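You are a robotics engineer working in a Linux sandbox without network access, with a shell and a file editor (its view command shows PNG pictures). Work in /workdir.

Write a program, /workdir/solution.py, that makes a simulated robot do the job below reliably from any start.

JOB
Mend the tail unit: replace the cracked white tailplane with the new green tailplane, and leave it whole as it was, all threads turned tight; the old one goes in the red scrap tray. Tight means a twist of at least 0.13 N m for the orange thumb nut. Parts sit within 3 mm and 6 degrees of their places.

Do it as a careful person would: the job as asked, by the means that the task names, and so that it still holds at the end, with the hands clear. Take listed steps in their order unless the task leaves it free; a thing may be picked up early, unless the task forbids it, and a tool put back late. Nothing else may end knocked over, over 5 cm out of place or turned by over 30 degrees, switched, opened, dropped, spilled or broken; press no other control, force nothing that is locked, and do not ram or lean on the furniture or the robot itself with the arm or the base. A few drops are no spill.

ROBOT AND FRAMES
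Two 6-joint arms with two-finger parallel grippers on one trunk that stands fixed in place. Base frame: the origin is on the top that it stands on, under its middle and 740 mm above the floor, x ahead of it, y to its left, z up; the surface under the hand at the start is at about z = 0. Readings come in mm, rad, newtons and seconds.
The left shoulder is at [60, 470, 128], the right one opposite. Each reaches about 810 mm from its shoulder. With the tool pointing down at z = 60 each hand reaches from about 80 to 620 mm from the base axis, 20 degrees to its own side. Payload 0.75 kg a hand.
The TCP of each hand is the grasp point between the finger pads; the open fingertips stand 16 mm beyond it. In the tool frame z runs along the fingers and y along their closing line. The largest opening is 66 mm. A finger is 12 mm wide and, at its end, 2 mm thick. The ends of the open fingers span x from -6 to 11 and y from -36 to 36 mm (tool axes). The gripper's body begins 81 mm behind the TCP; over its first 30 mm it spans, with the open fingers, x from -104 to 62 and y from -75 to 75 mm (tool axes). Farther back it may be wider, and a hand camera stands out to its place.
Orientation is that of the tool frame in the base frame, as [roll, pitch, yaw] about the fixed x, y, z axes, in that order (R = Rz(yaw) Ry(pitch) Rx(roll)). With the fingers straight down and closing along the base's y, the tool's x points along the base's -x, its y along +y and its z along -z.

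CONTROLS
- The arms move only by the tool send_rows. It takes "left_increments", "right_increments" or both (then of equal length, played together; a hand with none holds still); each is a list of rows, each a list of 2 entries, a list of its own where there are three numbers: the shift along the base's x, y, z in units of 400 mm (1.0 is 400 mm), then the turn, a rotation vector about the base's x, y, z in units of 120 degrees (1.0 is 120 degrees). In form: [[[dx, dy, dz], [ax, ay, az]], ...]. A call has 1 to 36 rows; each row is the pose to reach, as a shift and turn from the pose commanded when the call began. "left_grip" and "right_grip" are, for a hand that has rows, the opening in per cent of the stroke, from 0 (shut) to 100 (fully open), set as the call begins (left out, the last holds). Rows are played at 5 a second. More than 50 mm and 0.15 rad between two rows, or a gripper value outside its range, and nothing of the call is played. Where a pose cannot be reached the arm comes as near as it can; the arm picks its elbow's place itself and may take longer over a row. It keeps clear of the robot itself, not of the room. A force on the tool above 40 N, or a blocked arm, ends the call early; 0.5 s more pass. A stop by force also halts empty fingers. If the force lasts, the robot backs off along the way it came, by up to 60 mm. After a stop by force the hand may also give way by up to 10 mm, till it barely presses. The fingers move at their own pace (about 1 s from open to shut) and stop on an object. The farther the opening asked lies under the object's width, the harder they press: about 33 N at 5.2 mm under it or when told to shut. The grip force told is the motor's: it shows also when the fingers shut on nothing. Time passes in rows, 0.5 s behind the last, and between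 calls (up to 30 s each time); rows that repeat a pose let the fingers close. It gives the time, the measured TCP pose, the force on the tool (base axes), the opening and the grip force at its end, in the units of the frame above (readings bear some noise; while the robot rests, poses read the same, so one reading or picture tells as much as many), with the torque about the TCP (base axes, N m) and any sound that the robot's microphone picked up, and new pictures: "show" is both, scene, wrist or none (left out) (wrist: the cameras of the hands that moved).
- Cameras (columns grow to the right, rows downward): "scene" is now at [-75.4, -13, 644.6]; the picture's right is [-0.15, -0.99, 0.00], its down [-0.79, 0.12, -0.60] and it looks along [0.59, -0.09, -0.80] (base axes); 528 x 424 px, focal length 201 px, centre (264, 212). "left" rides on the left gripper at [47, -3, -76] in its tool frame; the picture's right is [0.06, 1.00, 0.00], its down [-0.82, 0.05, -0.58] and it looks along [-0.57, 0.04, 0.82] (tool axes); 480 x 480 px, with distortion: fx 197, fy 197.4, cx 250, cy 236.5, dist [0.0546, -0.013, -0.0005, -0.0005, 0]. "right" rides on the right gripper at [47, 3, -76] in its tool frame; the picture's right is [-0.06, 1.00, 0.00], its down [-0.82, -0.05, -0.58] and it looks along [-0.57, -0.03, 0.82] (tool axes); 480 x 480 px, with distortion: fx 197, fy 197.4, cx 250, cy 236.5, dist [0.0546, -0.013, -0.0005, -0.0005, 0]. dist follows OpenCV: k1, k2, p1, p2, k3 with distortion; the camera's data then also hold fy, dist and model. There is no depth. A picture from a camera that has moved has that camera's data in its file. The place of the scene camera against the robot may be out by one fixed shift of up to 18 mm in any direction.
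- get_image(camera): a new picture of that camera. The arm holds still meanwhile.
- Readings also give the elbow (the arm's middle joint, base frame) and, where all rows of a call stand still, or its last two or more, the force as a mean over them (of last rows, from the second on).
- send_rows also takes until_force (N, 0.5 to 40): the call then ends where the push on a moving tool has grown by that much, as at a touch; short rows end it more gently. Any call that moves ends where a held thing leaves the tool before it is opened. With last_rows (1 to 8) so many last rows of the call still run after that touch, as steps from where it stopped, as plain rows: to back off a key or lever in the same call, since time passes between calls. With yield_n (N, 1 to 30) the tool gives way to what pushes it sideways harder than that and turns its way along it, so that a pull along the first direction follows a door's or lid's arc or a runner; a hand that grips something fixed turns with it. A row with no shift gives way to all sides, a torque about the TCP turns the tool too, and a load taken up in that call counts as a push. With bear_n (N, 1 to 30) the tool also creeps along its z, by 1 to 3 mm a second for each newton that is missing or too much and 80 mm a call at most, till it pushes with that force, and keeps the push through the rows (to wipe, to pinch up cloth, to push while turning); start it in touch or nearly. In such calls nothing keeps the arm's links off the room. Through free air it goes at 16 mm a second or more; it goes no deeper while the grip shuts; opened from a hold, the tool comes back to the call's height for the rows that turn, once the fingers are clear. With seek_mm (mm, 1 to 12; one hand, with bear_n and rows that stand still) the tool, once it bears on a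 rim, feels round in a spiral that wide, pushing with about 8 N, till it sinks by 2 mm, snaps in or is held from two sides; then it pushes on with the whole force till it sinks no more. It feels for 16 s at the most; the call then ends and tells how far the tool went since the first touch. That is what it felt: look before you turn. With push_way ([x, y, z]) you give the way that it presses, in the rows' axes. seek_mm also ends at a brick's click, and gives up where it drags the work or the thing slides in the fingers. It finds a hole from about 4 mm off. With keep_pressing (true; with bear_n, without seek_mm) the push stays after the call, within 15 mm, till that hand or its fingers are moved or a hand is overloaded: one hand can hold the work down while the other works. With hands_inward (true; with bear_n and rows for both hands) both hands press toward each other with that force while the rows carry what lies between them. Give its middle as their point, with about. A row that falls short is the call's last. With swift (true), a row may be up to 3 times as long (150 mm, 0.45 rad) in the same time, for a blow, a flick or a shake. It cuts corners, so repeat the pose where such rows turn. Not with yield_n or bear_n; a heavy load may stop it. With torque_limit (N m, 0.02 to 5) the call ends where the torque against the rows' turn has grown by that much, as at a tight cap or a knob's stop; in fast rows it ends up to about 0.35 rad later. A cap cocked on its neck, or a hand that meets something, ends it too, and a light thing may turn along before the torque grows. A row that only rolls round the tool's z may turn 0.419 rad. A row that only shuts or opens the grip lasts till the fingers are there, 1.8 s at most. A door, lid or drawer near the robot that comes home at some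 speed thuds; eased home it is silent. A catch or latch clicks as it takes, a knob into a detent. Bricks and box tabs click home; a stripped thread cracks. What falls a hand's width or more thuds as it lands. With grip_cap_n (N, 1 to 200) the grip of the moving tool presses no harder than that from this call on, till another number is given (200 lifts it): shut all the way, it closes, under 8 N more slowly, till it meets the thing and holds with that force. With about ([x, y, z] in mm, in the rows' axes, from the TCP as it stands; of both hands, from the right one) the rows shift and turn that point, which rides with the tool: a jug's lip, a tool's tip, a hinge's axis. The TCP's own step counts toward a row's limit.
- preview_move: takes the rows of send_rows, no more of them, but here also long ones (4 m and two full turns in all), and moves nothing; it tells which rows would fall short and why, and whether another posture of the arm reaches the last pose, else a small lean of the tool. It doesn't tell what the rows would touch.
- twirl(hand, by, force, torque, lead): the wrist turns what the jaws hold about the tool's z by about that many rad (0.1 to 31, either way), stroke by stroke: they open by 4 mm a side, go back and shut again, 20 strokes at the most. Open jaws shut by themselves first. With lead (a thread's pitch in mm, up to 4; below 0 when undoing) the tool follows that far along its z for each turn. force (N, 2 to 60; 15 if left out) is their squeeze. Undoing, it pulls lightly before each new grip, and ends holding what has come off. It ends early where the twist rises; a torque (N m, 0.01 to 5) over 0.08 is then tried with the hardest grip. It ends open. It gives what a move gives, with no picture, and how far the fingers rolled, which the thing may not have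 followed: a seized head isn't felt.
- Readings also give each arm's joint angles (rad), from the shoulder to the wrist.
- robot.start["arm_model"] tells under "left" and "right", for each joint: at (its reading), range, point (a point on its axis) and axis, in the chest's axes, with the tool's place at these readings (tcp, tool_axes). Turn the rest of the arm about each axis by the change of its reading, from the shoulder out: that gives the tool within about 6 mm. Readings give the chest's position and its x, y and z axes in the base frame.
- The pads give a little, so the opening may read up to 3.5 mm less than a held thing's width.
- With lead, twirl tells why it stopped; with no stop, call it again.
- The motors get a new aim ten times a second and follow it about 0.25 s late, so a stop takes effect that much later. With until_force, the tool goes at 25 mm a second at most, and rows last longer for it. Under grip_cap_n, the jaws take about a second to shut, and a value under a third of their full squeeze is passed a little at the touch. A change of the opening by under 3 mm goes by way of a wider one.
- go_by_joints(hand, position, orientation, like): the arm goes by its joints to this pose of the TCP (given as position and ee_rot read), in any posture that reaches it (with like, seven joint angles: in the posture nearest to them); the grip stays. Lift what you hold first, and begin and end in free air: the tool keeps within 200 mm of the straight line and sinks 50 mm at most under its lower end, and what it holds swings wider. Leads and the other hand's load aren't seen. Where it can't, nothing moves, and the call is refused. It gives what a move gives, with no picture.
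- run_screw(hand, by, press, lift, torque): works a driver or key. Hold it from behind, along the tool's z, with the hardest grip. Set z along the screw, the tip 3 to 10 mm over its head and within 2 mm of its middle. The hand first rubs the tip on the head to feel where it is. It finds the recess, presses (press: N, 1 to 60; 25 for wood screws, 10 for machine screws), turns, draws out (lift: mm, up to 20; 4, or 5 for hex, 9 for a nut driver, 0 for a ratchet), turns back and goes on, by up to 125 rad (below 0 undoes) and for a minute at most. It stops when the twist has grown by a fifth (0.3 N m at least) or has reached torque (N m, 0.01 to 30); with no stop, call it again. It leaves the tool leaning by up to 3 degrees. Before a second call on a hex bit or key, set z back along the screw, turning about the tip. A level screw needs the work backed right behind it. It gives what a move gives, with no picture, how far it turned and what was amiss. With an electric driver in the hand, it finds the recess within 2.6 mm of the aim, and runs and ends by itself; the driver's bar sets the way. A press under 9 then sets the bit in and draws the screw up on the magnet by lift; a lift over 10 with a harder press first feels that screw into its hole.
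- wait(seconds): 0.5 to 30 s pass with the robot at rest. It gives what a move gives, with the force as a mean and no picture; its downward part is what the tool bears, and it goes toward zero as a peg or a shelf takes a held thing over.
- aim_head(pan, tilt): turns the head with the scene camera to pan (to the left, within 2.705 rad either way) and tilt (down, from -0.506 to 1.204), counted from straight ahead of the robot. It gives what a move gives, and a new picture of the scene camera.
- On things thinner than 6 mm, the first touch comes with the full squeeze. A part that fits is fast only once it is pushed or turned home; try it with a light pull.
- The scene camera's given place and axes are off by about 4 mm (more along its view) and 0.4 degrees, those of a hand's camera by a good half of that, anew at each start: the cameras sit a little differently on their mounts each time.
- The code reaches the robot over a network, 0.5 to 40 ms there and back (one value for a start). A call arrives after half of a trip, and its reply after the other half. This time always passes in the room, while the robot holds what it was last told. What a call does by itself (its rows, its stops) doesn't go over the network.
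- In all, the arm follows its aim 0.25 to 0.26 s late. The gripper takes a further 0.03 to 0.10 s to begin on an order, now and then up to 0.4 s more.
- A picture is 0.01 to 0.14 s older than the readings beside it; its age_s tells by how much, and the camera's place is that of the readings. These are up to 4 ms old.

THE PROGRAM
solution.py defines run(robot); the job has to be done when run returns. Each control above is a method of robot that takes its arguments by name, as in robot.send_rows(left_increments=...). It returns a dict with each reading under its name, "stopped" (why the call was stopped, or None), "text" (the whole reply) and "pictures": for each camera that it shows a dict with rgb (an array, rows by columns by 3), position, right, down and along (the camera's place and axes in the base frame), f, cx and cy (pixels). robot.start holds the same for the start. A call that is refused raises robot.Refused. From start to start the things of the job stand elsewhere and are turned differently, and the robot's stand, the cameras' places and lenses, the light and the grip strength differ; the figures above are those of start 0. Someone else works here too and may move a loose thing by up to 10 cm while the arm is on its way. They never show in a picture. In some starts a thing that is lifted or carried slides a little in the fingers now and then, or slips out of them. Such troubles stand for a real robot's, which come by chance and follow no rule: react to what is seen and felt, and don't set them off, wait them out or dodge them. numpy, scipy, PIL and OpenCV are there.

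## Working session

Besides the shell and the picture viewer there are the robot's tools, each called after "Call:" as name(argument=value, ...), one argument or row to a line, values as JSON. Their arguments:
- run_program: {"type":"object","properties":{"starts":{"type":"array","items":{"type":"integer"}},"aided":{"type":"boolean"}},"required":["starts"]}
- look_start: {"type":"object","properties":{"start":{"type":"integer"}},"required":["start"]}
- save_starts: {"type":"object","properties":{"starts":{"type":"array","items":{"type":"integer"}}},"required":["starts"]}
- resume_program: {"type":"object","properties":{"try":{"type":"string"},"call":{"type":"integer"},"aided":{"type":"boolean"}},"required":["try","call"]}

Start 0 reads:
clock: 0.0
left_position: [276.3, 89.4, 287.0]
left_ee_rot: [3.129, -0.007, -3.142]
left_force: [0.4, 1.0, -0.4]
left_wrist_torque: [-0.03, -0.01, -0.01]
left_grip_width: 66.1
left_grasp_force: 0.0
left_joint angles: [1.054, 0.342, 0.0, 0.904, 0.0, 1.911, 1.054]
left_elbow: [137.1, 334.3, 391.1]
right_position: [328.4, -133.1, 243.3]
right_ee_rot: [-3.131, -0.005, -3.14]
right_force: [-0.7, 0.1, -0.9]
right_wrist_torque: [0.02, -0.01, -0.01]
right_grip_width: 66.1
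right_grasp_force: 0.1
right_joint angles: [0.899, 0.264, 0.0, 1.171, -0.002, 1.719, 0.897]
right_elbow: [144.9, -364.0, 402.0]
chest position: [-0.1, 0.1, 128.0]
chest axes: [[1.0, 0.0004, 0.0], [-0.0004, 1.0, 0.0], [0.0, 0.0, 1.0]]
head pan, tilt: [-0.152, 0.927]
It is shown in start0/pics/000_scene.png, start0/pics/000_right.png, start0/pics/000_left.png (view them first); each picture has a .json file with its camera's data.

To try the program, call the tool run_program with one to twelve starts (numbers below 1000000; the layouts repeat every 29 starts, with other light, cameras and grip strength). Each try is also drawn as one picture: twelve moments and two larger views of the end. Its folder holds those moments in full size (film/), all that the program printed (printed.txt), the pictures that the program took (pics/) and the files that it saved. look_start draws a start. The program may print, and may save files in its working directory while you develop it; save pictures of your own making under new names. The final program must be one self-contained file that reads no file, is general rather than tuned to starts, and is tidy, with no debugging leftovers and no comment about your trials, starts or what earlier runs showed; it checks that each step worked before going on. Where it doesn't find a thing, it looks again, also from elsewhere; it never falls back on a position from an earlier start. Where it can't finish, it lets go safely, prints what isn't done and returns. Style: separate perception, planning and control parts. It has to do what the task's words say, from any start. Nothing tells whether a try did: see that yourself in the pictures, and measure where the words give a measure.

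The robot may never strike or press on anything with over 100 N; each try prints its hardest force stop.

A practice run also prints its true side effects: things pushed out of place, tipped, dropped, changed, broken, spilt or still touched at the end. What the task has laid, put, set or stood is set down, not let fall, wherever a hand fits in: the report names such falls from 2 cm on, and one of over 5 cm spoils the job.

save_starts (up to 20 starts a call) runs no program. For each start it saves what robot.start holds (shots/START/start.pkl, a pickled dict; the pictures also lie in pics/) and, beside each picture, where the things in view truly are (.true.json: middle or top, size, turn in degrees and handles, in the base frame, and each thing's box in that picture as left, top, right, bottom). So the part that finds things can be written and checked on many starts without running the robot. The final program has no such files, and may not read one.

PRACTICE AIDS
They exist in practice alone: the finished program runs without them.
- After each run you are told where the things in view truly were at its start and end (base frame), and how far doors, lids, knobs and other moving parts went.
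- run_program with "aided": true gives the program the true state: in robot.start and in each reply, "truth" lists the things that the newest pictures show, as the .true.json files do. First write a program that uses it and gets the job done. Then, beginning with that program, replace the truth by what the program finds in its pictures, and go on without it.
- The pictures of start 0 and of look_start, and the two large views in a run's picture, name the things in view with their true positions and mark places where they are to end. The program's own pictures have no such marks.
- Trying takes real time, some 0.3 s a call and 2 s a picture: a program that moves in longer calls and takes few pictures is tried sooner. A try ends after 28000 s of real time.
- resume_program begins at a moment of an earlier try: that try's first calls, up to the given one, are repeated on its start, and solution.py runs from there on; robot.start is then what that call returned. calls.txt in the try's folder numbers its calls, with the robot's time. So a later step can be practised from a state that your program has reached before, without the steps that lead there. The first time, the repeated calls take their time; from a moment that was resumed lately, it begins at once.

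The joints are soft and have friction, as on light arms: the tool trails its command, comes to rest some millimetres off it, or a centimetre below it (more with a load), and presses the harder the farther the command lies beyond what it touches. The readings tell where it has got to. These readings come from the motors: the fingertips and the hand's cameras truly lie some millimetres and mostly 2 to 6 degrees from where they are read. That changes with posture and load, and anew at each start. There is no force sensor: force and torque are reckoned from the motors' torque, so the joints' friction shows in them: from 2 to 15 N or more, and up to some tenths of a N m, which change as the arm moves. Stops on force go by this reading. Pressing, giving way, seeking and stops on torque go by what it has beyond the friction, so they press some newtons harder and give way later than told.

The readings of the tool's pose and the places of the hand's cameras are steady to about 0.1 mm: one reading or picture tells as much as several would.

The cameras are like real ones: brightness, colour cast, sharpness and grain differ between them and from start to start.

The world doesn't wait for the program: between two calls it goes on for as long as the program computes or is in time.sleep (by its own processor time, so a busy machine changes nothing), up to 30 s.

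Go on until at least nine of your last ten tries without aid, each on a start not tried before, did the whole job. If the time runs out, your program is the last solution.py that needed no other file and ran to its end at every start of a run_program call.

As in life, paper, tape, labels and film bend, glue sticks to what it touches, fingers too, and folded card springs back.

```bash
cd /workdir; ls -laR . | head -60; cat start0/pics/*.json; nproc; free -g; python3 -V; pip list 2>/dev/null
```

```text
.:
total 16
drwxr-xr-x  4 agent agent 4096 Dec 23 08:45 .
drwxr-xr-x 22 root  root  4096 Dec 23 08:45 ..
drwxr-xr-x  2 agent agent 4096 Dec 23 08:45 pics
drwxr-xr-x  3 agent agent 4096 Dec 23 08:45 start0

./pics:
total 8
drwxr-xr-x 2 agent agent 4096 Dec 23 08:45 .
drwxr-xr-x 4 agent agent 4096 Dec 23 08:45 ..

./start0:
total 12
drwxr-xr-x 3 agent agent 4096 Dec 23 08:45 .
drwxr-xr-x 4 agent agent 4096 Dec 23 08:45 ..
drwxr-xr-x 2 agent agent 4096 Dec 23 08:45 pics

./start0/pics:
total 960
drwxr-xr-x 2 agent agent   4096 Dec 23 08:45 .
drwxr-xr-x 3 agent agent   4096 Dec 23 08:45 ..
-rw-r--r-- 1 agent agent    273 Jan  1  1970 000_left.json
-rw-r--r-- 1 agent agent 324410 Jan  1  1970 000_left.png
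-rw-r--r-- 1 agent agent    277 Jan  1  1970 000_right.json
-rw-r--r-- 1 agent agent 291033 Jan  1  1970 000_right.png
-rw-r--r-- 1 agent agent    195 Jan  1  1970 000_scene.json
-rw-r--r-- 1 agent agent 338891 Jan  1  1970 000_scene.png
{"position": [229.4, 86.5, 363.5], "right": [-0.0599, 0.9981, 0.0128], "down": [0.8203, 0.0419, 0.5703], "along": [0.5688, 0.0448, -0.8213], "f": 197.0, "cx": 250.0, "cy": 236.5, "fy": 197.4, "dist": [0.0546, -0.013, -0.0005, -0.0005, 0], "model": "radial", "age_s": 0.108}{"position": [282.0, -130.2, 319.9], "right": [0.0587, 0.9982, -0.0109], "down": [0.8192, -0.0418, 0.5719], "along": [0.5705, -0.0425, -0.8202], "f": 197.0, "cx": 250.0, "cy": 236.5, "fy": 197.4, "dist": [0.0546, -0.013, -0.0005, -0.0005, 0], "model": "radial", "age_s": 0.117}{"position": [-75.4, -13.0, 644.6], "right": [-0.1516, -0.9884, 0.0], "down": [-0.7905, 0.1212, -0.6004], "along": [0.5934, -0.091, -0.7997], "f": 201.4, "cx": 264.0, "cy": 212.0, "age_s": 0.121}2
               total        used        free      shared  buff/cache   available
Mem:               3           0           3           0           0           3
Swap:              0           0           0
Python 3.13.15
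```

View /workdir/start0/pics/000_scene.png

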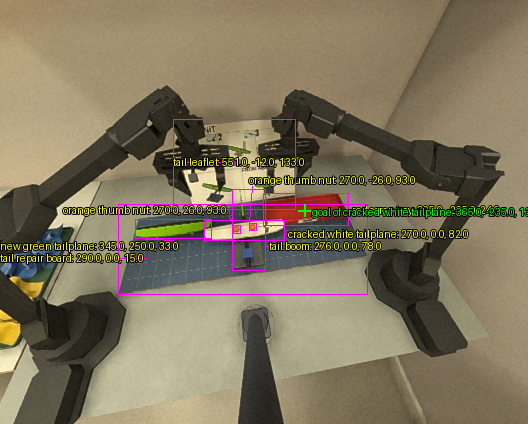

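View /workdir/start0/pics/000_right.png

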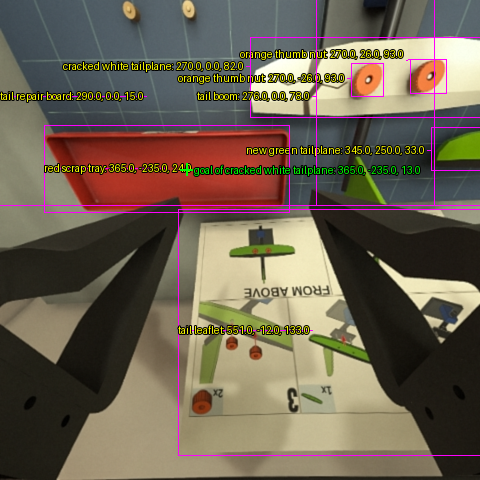

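View /workdir/start0/pics/000_left.png

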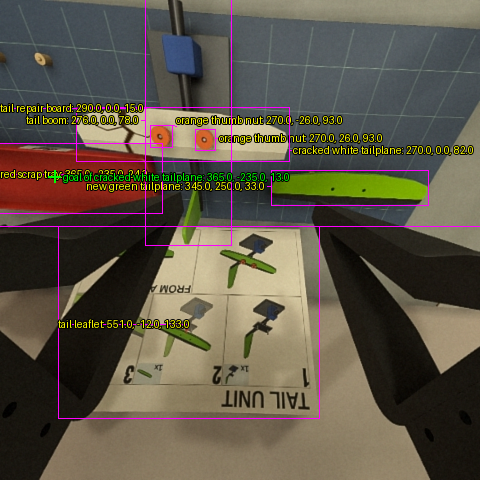

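Call:
save_starts(
  starts=[0,1,2,3,4,5,6,7,8,9,10,11,12,13,14,15,16,17,18,19],
)

```text
shots/0: start.pkl, pics/000_scene.true.json, pics/000_right.true.json, pics/000_left.true.json
shots/1: start.pkl, pics/000_scene.true.json, pics/000_right.true.json, pics/000_left.true.json
shots/2: start.pkl, pics/000_scene.true.json, pics/000_right.true.json, pics/000_left.true.json
shots/3: start.pkl, pics/000_scene.true.json, pics/000_right.true.json, pics/000_left.true.json
shots/4: start.pkl, pics/000_scene.true.json, pics/000_right.true.json, pics/000_left.true.json
shots/5: start.pkl, pics/000_scene.true.json, pics/000_right.true.json, pics/000_left.true.json
shots/6: start.pkl, pics/000_scene.true.json, pics/000_right.true.json, pics/000_left.true.json
shots/7: start.pkl, pics/000_scene.true.json, pics/000_right.true.json, pics/000_left.true.json
shots/8: start.pkl, pics/000_scene.true.json, pics/000_right.true.json, pics/000_left.true.json
shots/9: start.pkl, pics/000_scene.true.json, pics/000_right.true.json, pics/000_left.true.json
shots/10: start.pkl, pics/000_scene.true.json, pics/000_right.true.json, pics/000_left.true.json
shots/11: start.pkl, pics/000_scene.true.json, pics/000_right.true.json, pics/000_left.true.json
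shots/12: start.pkl, pics/000_scene.true.json, pics/000_right.true.json, pics/000_left.true.json
shots/13: start.pkl, pics/000_scene.true.json, pics/000_right.true.json, pics/000_left.true.json
shots/14: start.pkl, pics/000_scene.true.json, pics/000_right.true.json, pics/000_left.true.json
shots/15: start.pkl, pics/000_scene.true.json, pics/000_right.true.json, pics/000_left.true.json
shots/16: start.pkl, pics/000_scene.true.json, pics/000_right.true.json, pics/000_left.true.json
shots/17: start.pkl, pics/000_scene.true.json, pics/000_right.true.json, pics/000_left.true.json
shots/18: start.pkl, pics/000_scene.true.json, pics/000_right.true.json, pics/000_left.true.json
shots/19: start.pkl, pics/000_scene.true.json, pics/000_right.true.json, pics/000_left.true.json
```

Call:
look_start(
  start=1,
)

```text
clock: 0.0
left_position: [273.1, 98.9, 293.0]
left_ee_rot: [3.131, -0.005, 3.142]
left_force: [-0.6, 0.2, -0.8]
left_wrist_torque: [-0.02, 0.0, -0.01]
left_grip_width: 66.0
left_grasp_force: 0.1
left_joint angles: [1.049, 0.304, 0.0, 0.941, 0.0, 1.911, 1.049]
left_elbow: [133.0, 343.1, 396.0]
right_position: [330.9, -125.0, 243.2]
right_ee_rot: [-3.135, -0.009, -3.138]
right_force: [-0.3, -0.5, -0.7]
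right_wrist_torque: [-0.03, 0.02, -0.02]
right_grip_width: 66.0
right_grasp_force: 0.0
right_joint angles: [0.904, 0.295, 0.0, 1.124, 0.003, 1.735, 0.901]
right_elbow: [149.1, -356.9, 398.0]
chest position: [0.1, -0.1, 127.9]
chest axes: [[1.0, 0.0, 0.0], [0.0, 1.0, 0.0], [0.0, 0.0, 1.0]]
head pan, tilt: [-0.12, 0.876]
pictures: runs/002_start1/pics/000_scene.png, runs/002_start1/pics/000_right.png, runs/002_start1/pics/000_left.png
```

```bash
cd /workdir; ls -R shots/0; cat shots/0/pics/000_scene.true.json; echo; python3 -c "
import pickle
d=pickle.load(open('shots/0/start.pkl','rb'))
for k,v in d.items():
    if k=='pictures':
        for c,p in v.items(): print(c,{a:(b if a!='rgb' else b.shape) for a,b in p.items()})
    else: print(k,':',v)
"; python3 -c "
import numpy,scipy,cv2,PIL; print(numpy.__version__,scipy.__version__,cv2.__version__,PIL.__version__)
try:
    import matplotlib; print(matplotlib.__version__)
except Exception as e: print(e)"
```

```text
shots/0:
pics
start.pkl

shots/0/pics:
000_left.json
000_left.png
000_left.true.json
000_right.json
000_right.png
000_right.true.json
000_scene.json
000_scene.png
000_scene.true.json
{"time_s": 0.0, "things": [{"name": "new green tailplane", "centre": [345.0, 250.0, 33.0], "size": [260.0, 52.0, 7.0], "yaw": -90.0, "tilt": 0, "foot_top_z": [29.0, 36.0], "box": [135, 219, 211, 238]}, {"name": "orange thumb nut", "centre": [270.0, 26.0, 93.0], "size": [21.0, 21.0, 14.0], "yaw": -90.0, "tilt": 0, "foot_top_z": [86.0, 100.0], "box": [233, 225, 240, 233]}, {"name": "orange thumb nut", "centre": [270.0, -26.0, 93.0], "size": [21.0, 21.0, 14.0], "yaw": -90.0, "tilt": 0, "foot_top_z": [86.0, 100.0], "box": [249, 223, 256, 230]}, {"name": "cracked white tailplane", "centre": [270.0, 0.0, 82.0], "size": [260.0, 52.0, 7.0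], "yaw": -90.0, "tilt": 0, "foot_top_z": [79.0, 86.0], "box": [204, 220, 284, 240]}, {"name": "tail scrap", "top": [365.0, -235.0, 13.0], "size": [304.0, 99.0], "yaw": -90.0}, {"name": "red scrap tray", "centre": [365.0, -235.0, 24.0], "size": [310.0, 105.0, 30.0], "yaw": -90.0, "tilt": 0, "foot_top_z": [9.0, 39.0], "box": [263, 193, 348, 225]}, {"name": "tail boom", "centre": [276.0, 0.0, 78.0], "size": [100.0, 243.0, 138.0], "yaw": -90.0, "tilt": 0, "foot_top_z": [9.0, 147.0], "box": [232, 189, 265, 270]}, {"name": "tail repair board", "centre": [290.0, 0.0, 15.0], "size": [800.0, 280.0, 29.0], "yaw": -90.0, "tilt": 0, "foot_top_z": [0.0, 29.0], "box": [118, 204, 367, 294]}, {"name": "tail leaflet", "centre": [551.0, -12.0, 133.0], "size": [420.0, 193.0, 265.0], "yaw": -88.0, "tilt": 0, "foot_top_z": [0.0, 265.0], "box": [173, 119, 295, 209]}]}
stopped : None
text : clock: 0.0
left_position: [276.3, 89.4, 287.0]
left_ee_rot: [3.129, -0.007, -3.142]
left_force: [0.4, 1.0, -0.4]
left_wrist_torque: [-0.03, -0.01, -0.01]
left_grip_width: 66.1
left_grasp_force: 0.0
left_joint angles: [1.054, 0.342, 0.0, 0.904, 0.0, 1.911, 1.054]
left_elbow: [137.1, 334.3, 391.1]
right_position: [328.4, -133.1, 243.3]
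right_ee_rot: [-3.131, -0.005, -3.14]
right_force: [-0.7, 0.1, -0.9]
right_wrist_torque: [0.02, -0.01, -0.01]
right_grip_width: 66.1
right_grasp_force: 0.1
right_joint angles: [0.899, 0.264, 0.0, 1.171, -0.002, 1.719, 0.897]
right_elbow: [144.9, -364.0, 402.0]
chest position: [-0.1, 0.1, 128.0]
chest axes: [[1.0, 0.0004, 0.0], [-0.0004, 1.0, 0.0], [0.0, 0.0, 1.0]]
head pan, tilt: [-0.152, 0.927]
clock : 0.0
left_position : [276.3, 89.4, 287.0]
left_ee_rot : [3.129, -0.007, -3.142]
left_force : [0.4, 1.0, -0.4]
left_wrist_torque : [-0.03, -0.01, -0.01]
left_grip_width : 66.1
left_grasp_force : 0.0
left_joint angles : [1.054, 0.342, 0.0, 0.904, 0.0, 1.911, 1.054]
left_elbow : [137.1, 334.3, 391.1]
right_position : [328.4, -133.1, 243.3]
right_ee_rot : [-3.131, -0.005, -3.14]
right_force : [-0.7, 0.1, -0.9]
right_wrist_torque : [0.02, -0.01, -0.01]
right_grip_width : 66.1
right_grasp_force : 0.1
right_joint angles : [0.899, 0.264, 0.0, 1.171, -0.002, 1.719, 0.897]
right_elbow : [144.9, -364.0, 402.0]
chest position : [-0.1, 0.1, 128.0]
chest axes : [[1.0, 0.0004, 0.0], [-0.0004, 1.0, 0.0], [0.0, 0.0, 1.0]]
head pan, tilt : [-0.152, 0.927]
scene {'position': array([-75.4, -13. , 644.6]), 'right': array([-0.1516, -0.9884,  0.    ]), 'down': array([-0.7905,  0.1212, -0.6004]), 'along': array([ 0.5934, -0.091 , -0.7997]), 'f': 201.4, 'cx': 264.0, 'cy': 212.0, 'age_s': 0.121, 'rgb': (424, 528, 3)}
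right {'position': array([ 282. , -130.2,  319.9]), 'right': array([ 0.0587,  0.9982, -0.0109]), 'down': array([ 0.8192, -0.0418,  0.5719]), 'along': array([ 0.5705, -0.0425, -0.8202]), 'f': 197.0, 'cx': 250.0, 'cy': 236.5, 'fy': 197.4, 'dist': array([ 0.0546, -0.013 , -0.0005, -0.0005,  0.    ]), 'model': 'radial', 'age_s': 0.117, 'rgb': (480, 480, 3)}
left {'position': array([229.4,  86.5, 363.5]), 'right': array([-0.0599,  0.9981,  0.0128]), 'down': array([0.8203, 0.0419, 0.5703]), 'along': array([ 0.5688,  0.0448, -0.8213]), 'f': 197.0, 'cx': 250.0, 'cy': 236.5, 'fy': 197.4, 'dist': array([ 0.0546, -0.013 , -0.0005, -0.0005,  0.    ]), 'model': 'radial', 'age_s': 0.108, 'rgb': (480, 480, 3)}
arm_model : {'left': {'at': [1.054, 0.34139, 0.0, 0.90338, 0.00035, 1.91148, 1.05348], 'range': [[-3.05433, 3.05433], [-1.81514, 1.22173], [0.0, 0.0], [0.03491, 3.10669], [-3.05433, 3.05433], [-1.8326, 2.19911], [-3.05433, 3.05433]], 'point': [[60.0, 470.0, -48.0], [60.0, 470.0, 0.0], [60.0, 470.0, 0.0], [137.4, 333.9, 262.8], [231.0, 169.2, 326.8], [277.8, 86.8, 358.9], [277.0, 88.1, 254.1]], 'axis': [[0.0, 0.0, -1.0], [0.8694, 0.4941, 0.0], [0.0, 0.0, 0.0], [0.8694, 0.4941, 0.0], [-0.4681, 0.8236, -0.3203], [0.8695, 0.494, -0.0003], [0.0075, -0.0127, 0.9999]], 'slides': [False, False, False, False, False, False, False], 'tcp': [276.3, 89.3, 159.1], 'tool_axes': [[-1.0, -0.0002, 0.0067], [-0.0001, 0.9999, 0.0127], [-0.0068, 0.0127, -0.9999]]}, 'right': {'at': [0.89919, 0.26372, 0.0, 1.17024, -0.00227, 1.71932, 0.89727], 'range': [[-3.05433, 3.05433], [-1.81514, 1.22173], [0.0, 0.0], [0.03491, 3.10669], [-3.05433, 3.05433], [-1.8326, 2.19911], [-3.05433, 3.05433]], 'point': [[60.0, -470.0, -48.0], [60.0, -470.0, 0.0], [60.0, -470.0, 0.0], [144.4, -363.8, 274.1], [267.7, -208.7, 301.4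], [329.3, -131.1, 315.1], [328.8, -132.2, 210.3]], 'axis': [[0.0, 0.0, 1.0], [-0.7829, 0.6222, 0.0], [0.0, 0.0, 0.0], [-0.7829, 0.6222, 0.0], [0.6164, 0.7756, 0.1364], [-0.7827, 0.6224, -0.0022], [-0.0055, -0.0105, -0.9999]], 'slides': [False, False, False, False, False, False, False], 'tcp': [328.3, -133.2, 115.3], 'tool_axes': [[-1.0, -0.0008, 0.0047], [-0.0008, 0.9999, -0.0105], [-0.0047, -0.0105, -0.9999]]}}
2.3.5 1.16.1 4.12.0 12.3.0
No module named 'matplotlib'
```

View /workdir/runs/002_start1/pics/000_left.png

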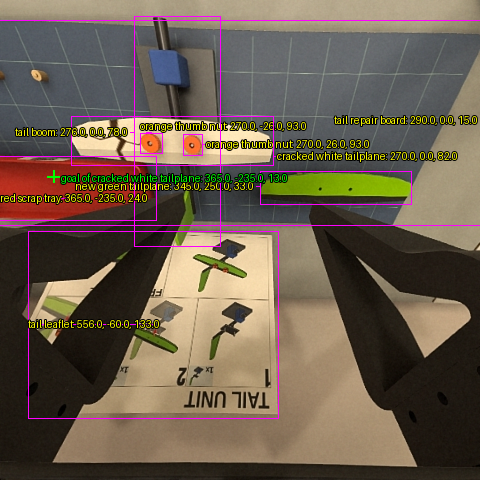

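Call:
save_starts(
  starts=[20,21,22,23,24,25,26,27,28,29,30,31,32,33,34,35,36,37,38,39],
)

```text
shots/20: start.pkl, pics/000_scene.true.json, pics/000_right.true.json, pics/000_left.true.json
shots/21: start.pkl, pics/000_scene.true.json, pics/000_right.true.json, pics/000_left.true.json
shots/22: start.pkl, pics/000_scene.true.json, pics/000_right.true.json, pics/000_left.true.json
shots/23: start.pkl, pics/000_scene.true.json, pics/000_right.true.json, pics/000_left.true.json
shots/24: start.pkl, pics/000_scene.true.json, pics/000_right.true.json, pics/000_left.true.json
shots/25: start.pkl, pics/000_scene.true.json, pics/000_right.true.json, pics/000_left.true.json
shots/26: start.pkl, pics/000_scene.true.json, pics/000_right.true.json, pics/000_left.true.json
shots/27: start.pkl, pics/000_scene.true.json, pics/000_right.true.json, pics/000_left.true.json
shots/28: start.pkl, pics/000_scene.true.json, pics/000_right.true.json, pics/000_left.true.json
shots/29: start.pkl, pics/000_scene.true.json, pics/000_right.true.json, pics/000_left.true.json
shots/30: start.pkl, pics/000_scene.true.json, pics/000_right.true.json, pics/000_left.true.json
shots/31: start.pkl, pics/000_scene.true.json, pics/000_right.true.json, pics/000_left.true.json
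shots/32: start.pkl, pics/000_scene.true.json, pics/000_right.true.json, pics/000_left.true.json
shots/33: start.pkl, pics/000_scene.true.json, pics/000_right.true.json, pics/000_left.true.json
shots/34: start.pkl, pics/000_scene.true.json, pics/000_right.true.json, pics/000_left.true.json
shots/35: start.pkl, pics/000_scene.true.json, pics/000_right.true.json, pics/000_left.true.json
shots/36: start.pkl, pics/000_scene.true.json, pics/000_right.true.json, pics/000_left.true.json
shots/37: start.pkl, pics/000_scene.true.json, pics/000_right.true.json, pics/000_left.true.json
shots/38: start.pkl, pics/000_scene.true.json, pics/000_right.true.json, pics/000_left.true.json
shots/39: start.pkl, pics/000_scene.true.json, pics/000_right.true.json, pics/000_left.true.json
```

```bash
cd /workdir; python3 -c "
import json,pickle
for s in range(40):
    t=json.load(open(f'shots/{s}/pics/000_scene.true.json'))['things']
    d=pickle.load(open(f'shots/{s}/start.pkl','rb'))
    print(s, d['left_position'], d['right_position'], d['head pan, tilt'], d['chest position'])
    print('    ', '; '.join(f\"{x['name'].split()[-2][:5]+x['name'].split()[-1][:4]} {[int(v) for v in x.get('centre',x.get('top'))]} {x['yaw']:.0f}\" for x in t))
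"
```

```text
0 [276.3, 89.4, 287.0] [328.4, -133.1, 243.3] [-0.152, 0.927] [-0.1, 0.1, 128.0]
     greentail [345, 250, 33] -90; thumbnut [270, 26, 93] -90; thumbnut [270, -26, 93] -90; whitetail [270, 0, 82] -90; tailscra [365, -235, 13] -90; scraptray [365, -235, 24] -90; tailboom [276, 0, 78] -90; repaiboar [290, 0, 15] -90; tailleaf [551, -12, 133] -88
1 [273.1, 98.9, 293.0] [330.9, -125.0, 243.2] [-0.12, 0.876] [0.1, -0.1, 127.9]
     greentail [345, 250, 33] -90; thumbnut [270, 26, 93] -90; thumbnut [270, -26, 93] -90; whitetail [270, 0, 82] -90; tailscra [365, -235, 13] -90; tailboom [276, 0, 78] -90; scraptray [365, -235, 24] -90; repaiboar [290, 0, 15] -90; tailleaf [556, -60, 133] -91
2 [320.7, 152.2, 269.5] [277.1, -85.5, 281.2] [0.044, 0.895] [-0.2, -0.3, 128.0]
     greentail [295, 250, 33] -90; thumbnut [220, 26, 93] -90; thumbnut [220, -26, 93] -90; whitetail [220, 0, 82] -90; tailscra [315, -235, 13] -90; tailboom [226, 0, 78] -90; repaiboar [240, 0, 15] -90; tailleaf [508, -22, 133] -90; scraptray [315, -235, 24] -90
3 [347.3, 72.3, 242.4] [289.9, -203.8, 294.3] [-0.033, 1.065] [-0.0, -0.0, 128.2]
     greentail [395, 200, 33] -90; thumbnut [320, -24, 93] -90; thumbnut [320, -76, 93] -90; whitetail [320, -50, 82] -90; tailscra [415, -285, 13] -90; tailboom [326, -50, 78] -90; repaiboar [340, -50, 15] -90; tailleaf [598, -34, 133] -92; scraptray [415, -285, 24] -90
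4 [301.5, 186.1, 265.5] [345.0, -80.7, 242.9] [0.019, 0.77] [-0.1, -0.1, 127.9]
     greentail [395, 300, 33] -90; thumbnut [320, 76, 93] -90; thumbnut [320, 24, 93] -90; whitetail [320, 50, 82] -90; tailscra [415, -185, 13] -90; tailboom [326, 50, 78] -90; scraptray [415, -185, 24] -90; repaiboar [340, 50, 15] -90; tailleaf [599, 86, 133] -90
5 [324.5, 143.2, 244.2] [329.2, -131.3, 243.4] [-0.003, 0.876] [0.2, 0.0, 128.1]
     greentail [345, 250, 33] -90; thumbnut [270, 26, 93] -90; thumbnut [270, -26, 93] -90; whitetail [270, 0, 82] -90; tailscra [365, -235, 13] -90; scraptray [365, -235, 24] -90; tailboom [276, 0, 78] -90; repaiboar [290, 0, 15] -90; tailleaf [553, -56, 133] -88
6 [292.4, 200.4, 287.6] [342.9, -90.5, 242.8] [-0.016, 0.752] [-0.1, 0.1, 128.0]
     greentail [395, 300, 33] -90; thumbnut [320, 76, 93] -90; thumbnut [320, 24, 93] -90; whitetail [320, 50, 82] -90; tailscra [415, -185, 13] -90; scraptray [415, -185, 24] -90; tailboom [326, 50, 78] -90; repaiboar [340, 50, 15] -90; tailleaf [598, 16, 133] -91
7 [278.2, 83.4, 289.0] [303.6, -182.3, 244.1] [-0.194, 0.956] [0.1, 0.1, 127.9]
     greentail [395, 200, 33] -90; thumbnut [320, -24, 93] -90; thumbnut [320, -76, 93] -90; whitetail [320, -50, 82] -90; tailscra [415, -285, 13] -90; tailboom [326, -50, 78] -90; scraptray [415, -285, 24] -90; repaiboar [340, -50, 15] -90; tailleaf [615, -3, 133] -89
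8 [315.6, 162.3, 243.8] [333.3, -119.6, 243.6] [0.056, 0.902] [0.0, -0.0, 128.1]
     greentail [345, 250, 33] -90; thumbnut [270, 26, 93] -90; thumbnut [270, -26, 93] -90; whitetail [270, 0, 82] -90; tailscra [365, -235, 13] -90; scraptray [365, -235, 24] -90; tailboom [276, 0, 78] -90; repaiboar [290, 0, 15] -90; tailleaf [551, -9, 133] -92
9 [335.9, 112.6, 243.0] [335.1, -115.2, 243.2] [-0.002, 1.1] [0.1, -0.2, 128.0]
     greentail [295, 250, 33] -90; thumbnut [220, 26, 93] -90; thumbnut [220, -26, 93] -90; whitetail [220, 0, 82] -90; tailscra [315, -235, 13] -90; tailleaf [510, 32, 133] -91; scraptray [315, -235, 24] -90; tailboom [226, 0, 78] -90; repaiboar [240, 0, 15] -90
10 [340.3, 97.6, 242.4] [315.6, -160.7, 243.5] [-0.019, 0.768] [0.1, 0.1, 128.2]
     greentail [395, 200, 33] -90; thumbnut [320, -24, 93] -90; thumbnut [320, -76, 93] -90; whitetail [320, -50, 82] -90; tailscra [415, -285, 13] -90; tailboom [326, -50, 78] -90; repaiboar [340, -50, 15] -90; scraptray [415, -285, 24] -90; tailleaf [612, -63, 133] -90
11 [318.2, 155.3, 242.8] [278.0, -84.2, 292.7] [-0.141, 0.892] [0.0, -0.0, 128.0]
     greentail [345, 250, 33] -90; thumbnut [270, 26, 93] -90; thumbnut [270, -26, 93] -90; whitetail [270, 0, 82] -90; tailscra [365, -235, 13] -90; tailboom [276, 0, 78] -90; repaiboar [290, 0, 15] -90; tailleaf [553, 33, 133] -91; scraptray [365, -235, 24] -90
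12 [325.2, 140.8, 243.0] [328.6, -133.1, 242.7] [0.073, 1.138] [0.0, 0.0, 128.1]
     greentail [345, 250, 33] -90; thumbnut [270, 26, 93] -90; thumbnut [270, -26, 93] -90; whitetail [270, 0, 82] -90; tailscra [365, -235, 13] -90; scraptray [365, -235, 24] -90; tailboom [276, 0, 78] -90; repaiboar [290, 0, 15] -90; tailleaf [561, 3, 133] -89
13 [344.3, 238.5, 243.9] [340.0, -99.2, 242.8] [-0.005, 0.995] [0.1, 0.1, 127.9]
     greentail [345, 300, 33] -90; thumbnut [270, 76, 93] -90; thumbnut [270, 24, 93] -90; whitetail [270, 50, 82] -90; tailscra [365, -185, 13] -90; scraptray [365, -185, 24] -90; tailboom [276, 50, 78] -90; repaiboar [290, 50, 15] -90; tailleaf [553, 39, 133] -87
14 [333.9, 119.2, 242.9] [313.1, -165.3, 243.6] [0.037, 1.0] [-0.0, -0.3, 128.0]
     greentail [345, 250, 33] -90; thumbnut [270, 26, 93] -90; thumbnut [270, -26, 93] -90; whitetail [270, 0, 82] -90; tailscra [365, -235, 13] -90; scraptray [365, -235, 24] -90; tailboom [276, 0, 78] -90; repaiboar [290, 0, 15] -90; tailleaf [556, -58, 133] -90
15 [320.5, 150.8, 242.8] [320.9, -150.6, 244.3] [-0.014, 0.909] [-0.1, -0.0, 127.9]
     greentail [345, 250, 33] -90; thumbnut [270, 26, 93] -90; thumbnut [270, -26, 93] -90; whitetail [270, 0, 82] -90; tailscra [365, -235, 13] -90; scraptray [365, -235, 24] -90; tailboom [276, 0, 78] -90; repaiboar [290, 0, 15] -90; tailleaf [554, 45, 133] -89
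16 [331.6, 125.6, 266.0] [330.4, -127.8, 243.5] [0.003, 1.049] [-0.1, -0.1, 127.9]
     greentail [295, 250, 33] -90; thumbnut [220, 26, 93] -90; thumbnut [220, -26, 93] -90; whitetail [220, 0, 82] -90; tailscra [315, -235, 13] -90; tailleaf [500, -47, 133] -89; scraptray [315, -235, 24] -90; tailboom [226, 0, 78] -90; repaiboar [240, 0, 15] -90
17 [336.8, 109.8, 242.2] [317.7, -156.3, 243.1] [-0.01, 1.049] [0.0, 0.3, 128.0]
     greentail [345, 250, 33] -90; thumbnut [270, 26, 93] -90; thumbnut [270, -26, 93] -90; whitetail [270, 0, 82] -90; tailscra [365, -235, 13] -90; scraptray [365, -235, 24] -90; tailboom [276, 0, 78] -90; repaiboar [290, 0, 15] -90; tailleaf [556, 16, 133] -90
18 [315.0, 163.0, 276.5] [325.7, -139.3, 244.0] [0.005, 0.819] [0.0, 0.1, 127.9]
     greentail [345, 250, 33] -90; thumbnut [270, 26, 93] -90; thumbnut [270, -26, 93] -90; whitetail [270, 0, 82] -90; tailscra [365, -235, 13] -90; scraptray [365, -235, 24] -90; tailboom [276, 0, 78] -90; repaiboar [290, 0, 15] -90; tailleaf [552, 31, 133] -90
19 [337.0, 111.5, 243.1] [327.6, -134.8, 242.9] [-0.058, 1.009] [0.0, 0.1, 128.0]
     greentail [345, 250, 33] -90; thumbnut [270, 26, 93] -90; thumbnut [270, -26, 93] -90; whitetail [270, 0, 82] -90; tailscra [365, -235, 13] -90; scraptray [365, -235, 24] -90; tailboom [276, 0, 78] -90; repaiboar [290, 0, 15] -90; tailleaf [547, -28, 133] -91
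20 [310.1, 171.8, 244.2] [346.2, -74.6, 242.2] [0.077, 1.012] [-0.0, -0.2, 128.1]
     greentail [395, 300, 33] -90; thumbnut [320, 76, 93] -90; thumbnut [320, 24, 93] -90; whitetail [320, 50, 82] -90; tailscra [415, -185, 13] -90; tailboom [326, 50, 78] -90; scraptray [415, -185, 24] -90; repaiboar [340, 50, 15] -90; tailleaf [605, 23, 133] -87
21 [335.0, 116.1, 242.9] [272.6, -99.6, 288.9] [-0.087, 0.901] [-0.1, 0.0, 128.0]
     greentail [345, 250, 33] -90; thumbnut [270, 26, 93] -90; thumbnut [270, -26, 93] -90; whitetail [270, 0, 82] -90; tailscra [365, -235, 13] -90; tailboom [276, 0, 78] -90; repaiboar [290, 0, 15] -90; tailleaf [556, 7, 133] -91; scraptray [365, -235, 24] -90
22 [299.8, 190.0, 304.9] [349.1, -61.2, 242.7] [0.03, 0.962] [-0.2, -0.0, 128.0]
     greentail [395, 300, 33] -90; thumbnut [320, 76, 93] -90; thumbnut [320, 24, 93] -90; whitetail [320, 50, 82] -90; tailscra [415, -185, 13] -90; tailboom [326, 50, 78] -90; repaiboar [340, 50, 15] -90; scraptray [415, -185, 24] -90; tailleaf [610, -14, 133] -92
23 [348.6, 66.2, 241.9] [379.1, -263.5, 244.4] [-0.024, 0.787] [-0.1, -0.0, 128.0]
     greentail [395, 200, 33] -90; thumbnut [320, -24, 93] -90; thumbnut [320, -76, 93] -90; whitetail [320, -50, 82] -90; tailscra [415, -285, 13] -90; scraptray [415, -285, 24] -90; tailboom [326, -50, 78] -90; repaiboar [340, -50, 15] -90; tailleaf [601, -101, 133] -89
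24 [318.6, 155.4, 242.6] [329.7, -128.4, 242.5] [0.054, 1.072] [0.1, 0.1, 128.0]
     greentail [345, 250, 33] -90; thumbnut [270, 26, 93] -90; thumbnut [270, -26, 93] -90; whitetail [270, 0, 82] -90; tailscra [365, -235, 13] -90; scraptray [365, -235, 24] -90; tailboom [276, 0, 78] -90; repaiboar [290, 0, 15] -90; tailleaf [563, 4, 133] -89
25 [328.5, 132.7, 243.6] [337.9, -106.1, 243.3] [-0.017, 0.813] [0.1, -0.1, 127.9]
     greentail [345, 250, 33] -90; thumbnut [270, 26, 93] -90; thumbnut [270, -26, 93] -90; whitetail [270, 0, 82] -90; tailscra [365, -235, 13] -90; tailboom [276, 0, 78] -90; repaiboar [290, 0, 15] -90; scraptray [365, -235, 24] -90; tailleaf [553, 13, 133] -88
26 [288.9, 205.9, 282.1] [342.9, -88.9, 241.9] [0.185, 0.763] [0.2, 0.0, 128.0]
     greentail [395, 300, 33] -90; thumbnut [320, 76, 93] -90; thumbnut [320, 24, 93] -90; whitetail [320, 50, 82] -90; tailscra [415, -185, 13] -90; tailboom [326, 50, 78] -90; scraptray [415, -185, 24] -90; repaiboar [340, 50, 15] -90; tailleaf [602, 75, 133] -89
27 [326.2, 138.4, 243.0] [335.9, -112.4, 242.8] [0.058, 1.005] [0.1, 0.0, 127.9]
     greentail [345, 250, 33] -90; thumbnut [270, 26, 93] -90; thumbnut [270, -26, 93] -90; whitetail [270, 0, 82] -90; tailscra [365, -235, 13] -90; tailboom [276, 0, 78] -90; scraptray [365, -235, 24] -90; repaiboar [290, 0, 15] -90; tailleaf [555, 33, 133] -93
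28 [332.9, 120.9, 242.6] [329.7, -130.1, 243.6] [-0.031, 1.03] [-0.0, -0.1, 127.9]
     greentail [395, 250, 33] -90; thumbnut [320, 26, 93] -90; thumbnut [320, -26, 93] -90; whitetail [320, 0, 82] -90; tailscra [415, -235, 13] -90; tailboom [326, 0, 78] -90; scraptray [415, -235, 24] -90; repaiboar [340, 0, 15] -90; tailleaf [601, -90, 133] -89
29 [322.3, 147.0, 242.8] [327.3, -135.9, 242.9] [-0.119, 0.831] [0.0, 0.1, 128.0]
     greentail [345, 250, 33] -90; thumbnut [270, 26, 93] -90; thumbnut [270, -26, 93] -90; whitetail [270, 0, 82] -90; tailscra [365, -235, 13] -90; scraptray [365, -235, 24] -90; tailboom [276, 0, 78] -90; repaiboar [290, 0, 15] -90; tailleaf [551, -12, 133] -88
30 [313.0, 166.2, 243.4] [324.3, -141.1, 243.6] [0.066, 0.805] [-0.1, 0.1, 128.1]
     greentail [345, 250, 33] -90; thumbnut [270, 26, 93] -90; thumbnut [270, -26, 93] -90; whitetail [270, 0, 82] -90; tailscra [365, -235, 13] -90; scraptray [365, -235, 24] -90; tailboom [276, 0, 78] -90; repaiboar [290, 0, 15] -90; tailleaf [556, -60, 133] -91
31 [310.6, 171.3, 243.8] [317.6, -157.4, 266.1] [-0.049, 1.028] [-0.0, -0.0, 127.7]
     greentail [295, 250, 33] -90; thumbnut [220, 26, 93] -90; thumbnut [220, -26, 93] -90; whitetail [220, 0, 82] -90; tailscra [315, -235, 13] -90; scraptray [315, -235, 24] -90; tailleaf [508, -22, 133] -90; tailboom [226, 0, 78] -90; repaiboar [240, 0, 15] -90
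32 [339.2, 102.2, 243.0] [310.5, -169.9, 243.3] [-0.106, 0.845] [-0.2, 0.1, 128.1]
     greentail [395, 200, 33] -90; thumbnut [320, -24, 93] -90; thumbnut [320, -76, 93] -90; whitetail [320, -50, 82] -90; tailscra [415, -285, 13] -90; tailboom [326, -50, 78] -90; repaiboar [340, -50, 15] -90; scraptray [415, -285, 24] -90; tailleaf [598, -34, 133] -92
33 [288.7, 205.8, 297.8] [338.8, -104.5, 243.5] [0.017, 0.756] [0.3, 0.1, 128.2]
     greentail [395, 300, 33] -90; thumbnut [320, 76, 93] -90; thumbnut [320, 24, 93] -90; whitetail [320, 50, 82] -90; tailscra [415, -185, 13] -90; scraptray [415, -185, 24] -90; tailboom [326, 50, 78] -90; repaiboar [340, 50, 15] -90; tailleaf [599, 86, 133] -90
34 [310.2, 172.0, 244.8] [321.3, -149.2, 243.9] [0.087, 0.965] [-0.1, -0.0, 128.1]
     greentail [345, 250, 33] -90; thumbnut [270, 26, 93] -90; thumbnut [270, -26, 93] -90; whitetail [270, 0, 82] -90; tailscra [365, -235, 13] -90; scraptray [365, -235, 24] -90; tailboom [276, 0, 78] -90; repaiboar [290, 0, 15] -90; tailleaf [553, -56, 133] -88
35 [286.1, 209.1, 290.3] [334.3, -116.9, 243.0] [0.061, 1.08] [0.0, 0.1, 128.1]
     greentail [395, 300, 33] -90; thumbnut [320, 76, 93] -90; thumbnut [320, 24, 93] -90; whitetail [320, 50, 82] -90; tailscra [415, -185, 13] -90; scraptray [415, -185, 24] -90; tailboom [326, 50, 78] -90; repaiboar [340, 50, 15] -90; tailleaf [598, 16, 133] -91
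36 [344.2, 85.3, 241.9] [316.5, -158.9, 273.4] [-0.099, 0.745] [0.1, -0.2, 127.9]
     greentail [395, 200, 33] -90; thumbnut [320, -24, 93] -90; thumbnut [320, -76, 93] -90; whitetail [320, -50, 82] -90; tailscra [415, -285, 13] -90; tailboom [326, -50, 78] -90; repaiboar [340, -50, 15] -90; scraptray [415, -285, 24] -90; tailleaf [615, -3, 133] -89
37 [311.8, 169.1, 243.8] [270.7, -105.0, 285.3] [-0.07, 0.834] [-0.0, -0.0, 128.0]
     greentail [345, 250, 33] -90; thumbnut [270, 26, 93] -90; thumbnut [270, -26, 93] -90; whitetail [270, 0, 82] -90; tailscra [365, -235, 13] -90; tailboom [276, 0, 78] -90; repaiboar [290, 0, 15] -90; scraptray [365, -235, 24] -90; tailleaf [551, -9, 133] -92
38 [316.3, 159.0, 243.8] [317.5, -156.7, 243.7] [0.005, 1.094] [-0.1, -0.0, 128.2]
     greentail [295, 250, 33] -90; thumbnut [220, 26, 93] -90; thumbnut [220, -26, 93] -90; whitetail [220, 0, 82] -90; tailscra [315, -235, 13] -90; scraptray [315, -235, 24] -90; tailleaf [510, 32, 133] -91; tailboom [226, 0, 78] -90; repaiboar [240, 0, 15] -90
39 [347.2, 73.4, 241.8] [291.6, -201.3, 309.3] [-0.171, 0.906] [0.1, 0.1, 128.1]
     greentail [395, 200, 33] -90; thumbnut [320, -24, 93] -90; thumbnut [320, -76, 93] -90; whitetail [320, -50, 82] -90; tailscra [415, -285, 13] -90; tailboom [326, -50, 78] -90; repaiboar [340, -50, 15] -90; tailleaf [612, -63, 133] -90; scraptray [415, -285, 24] -90
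```

```bash
cd /workdir; mkdir -p tmp; cat > tools.py <<'EOF'
import cv2, numpy as np, pickle, json
def load(s): return pickle.load(open(f'/workdir/shots/{s}/start.pkl','rb'))
def up(img, k, box=None):
    if box is not None:
        img=img[box[1]:box[3],box[0]:box[2]]
    return cv2.resize(img,None,fx=k,fy=k,interpolation=cv2.INTER_CUBIC)
def save(name,rgb): cv2.imwrite(name, cv2.cvtColor(np.ascontiguousarray(rgb),cv2.COLOR_RGB2BGR))
def rd(name): return cv2.cvtColor(cv2.imread(name),cv2.COLOR_BGR2RGB)
EOF
python3 -c "
from tools import *
d=load(0)
save('tmp/a.png',up(d['pictures']['left']['rgb'][::-1,::-1],2.5))
save('tmp/b.png',up(d['pictures']['right']['rgb'][::-1,::-1],2.5))
save('tmp/c.png',up(d['pictures']['scene']['rgb'],4,(100,100,400,320)))
"
```

```text
(no output)
```

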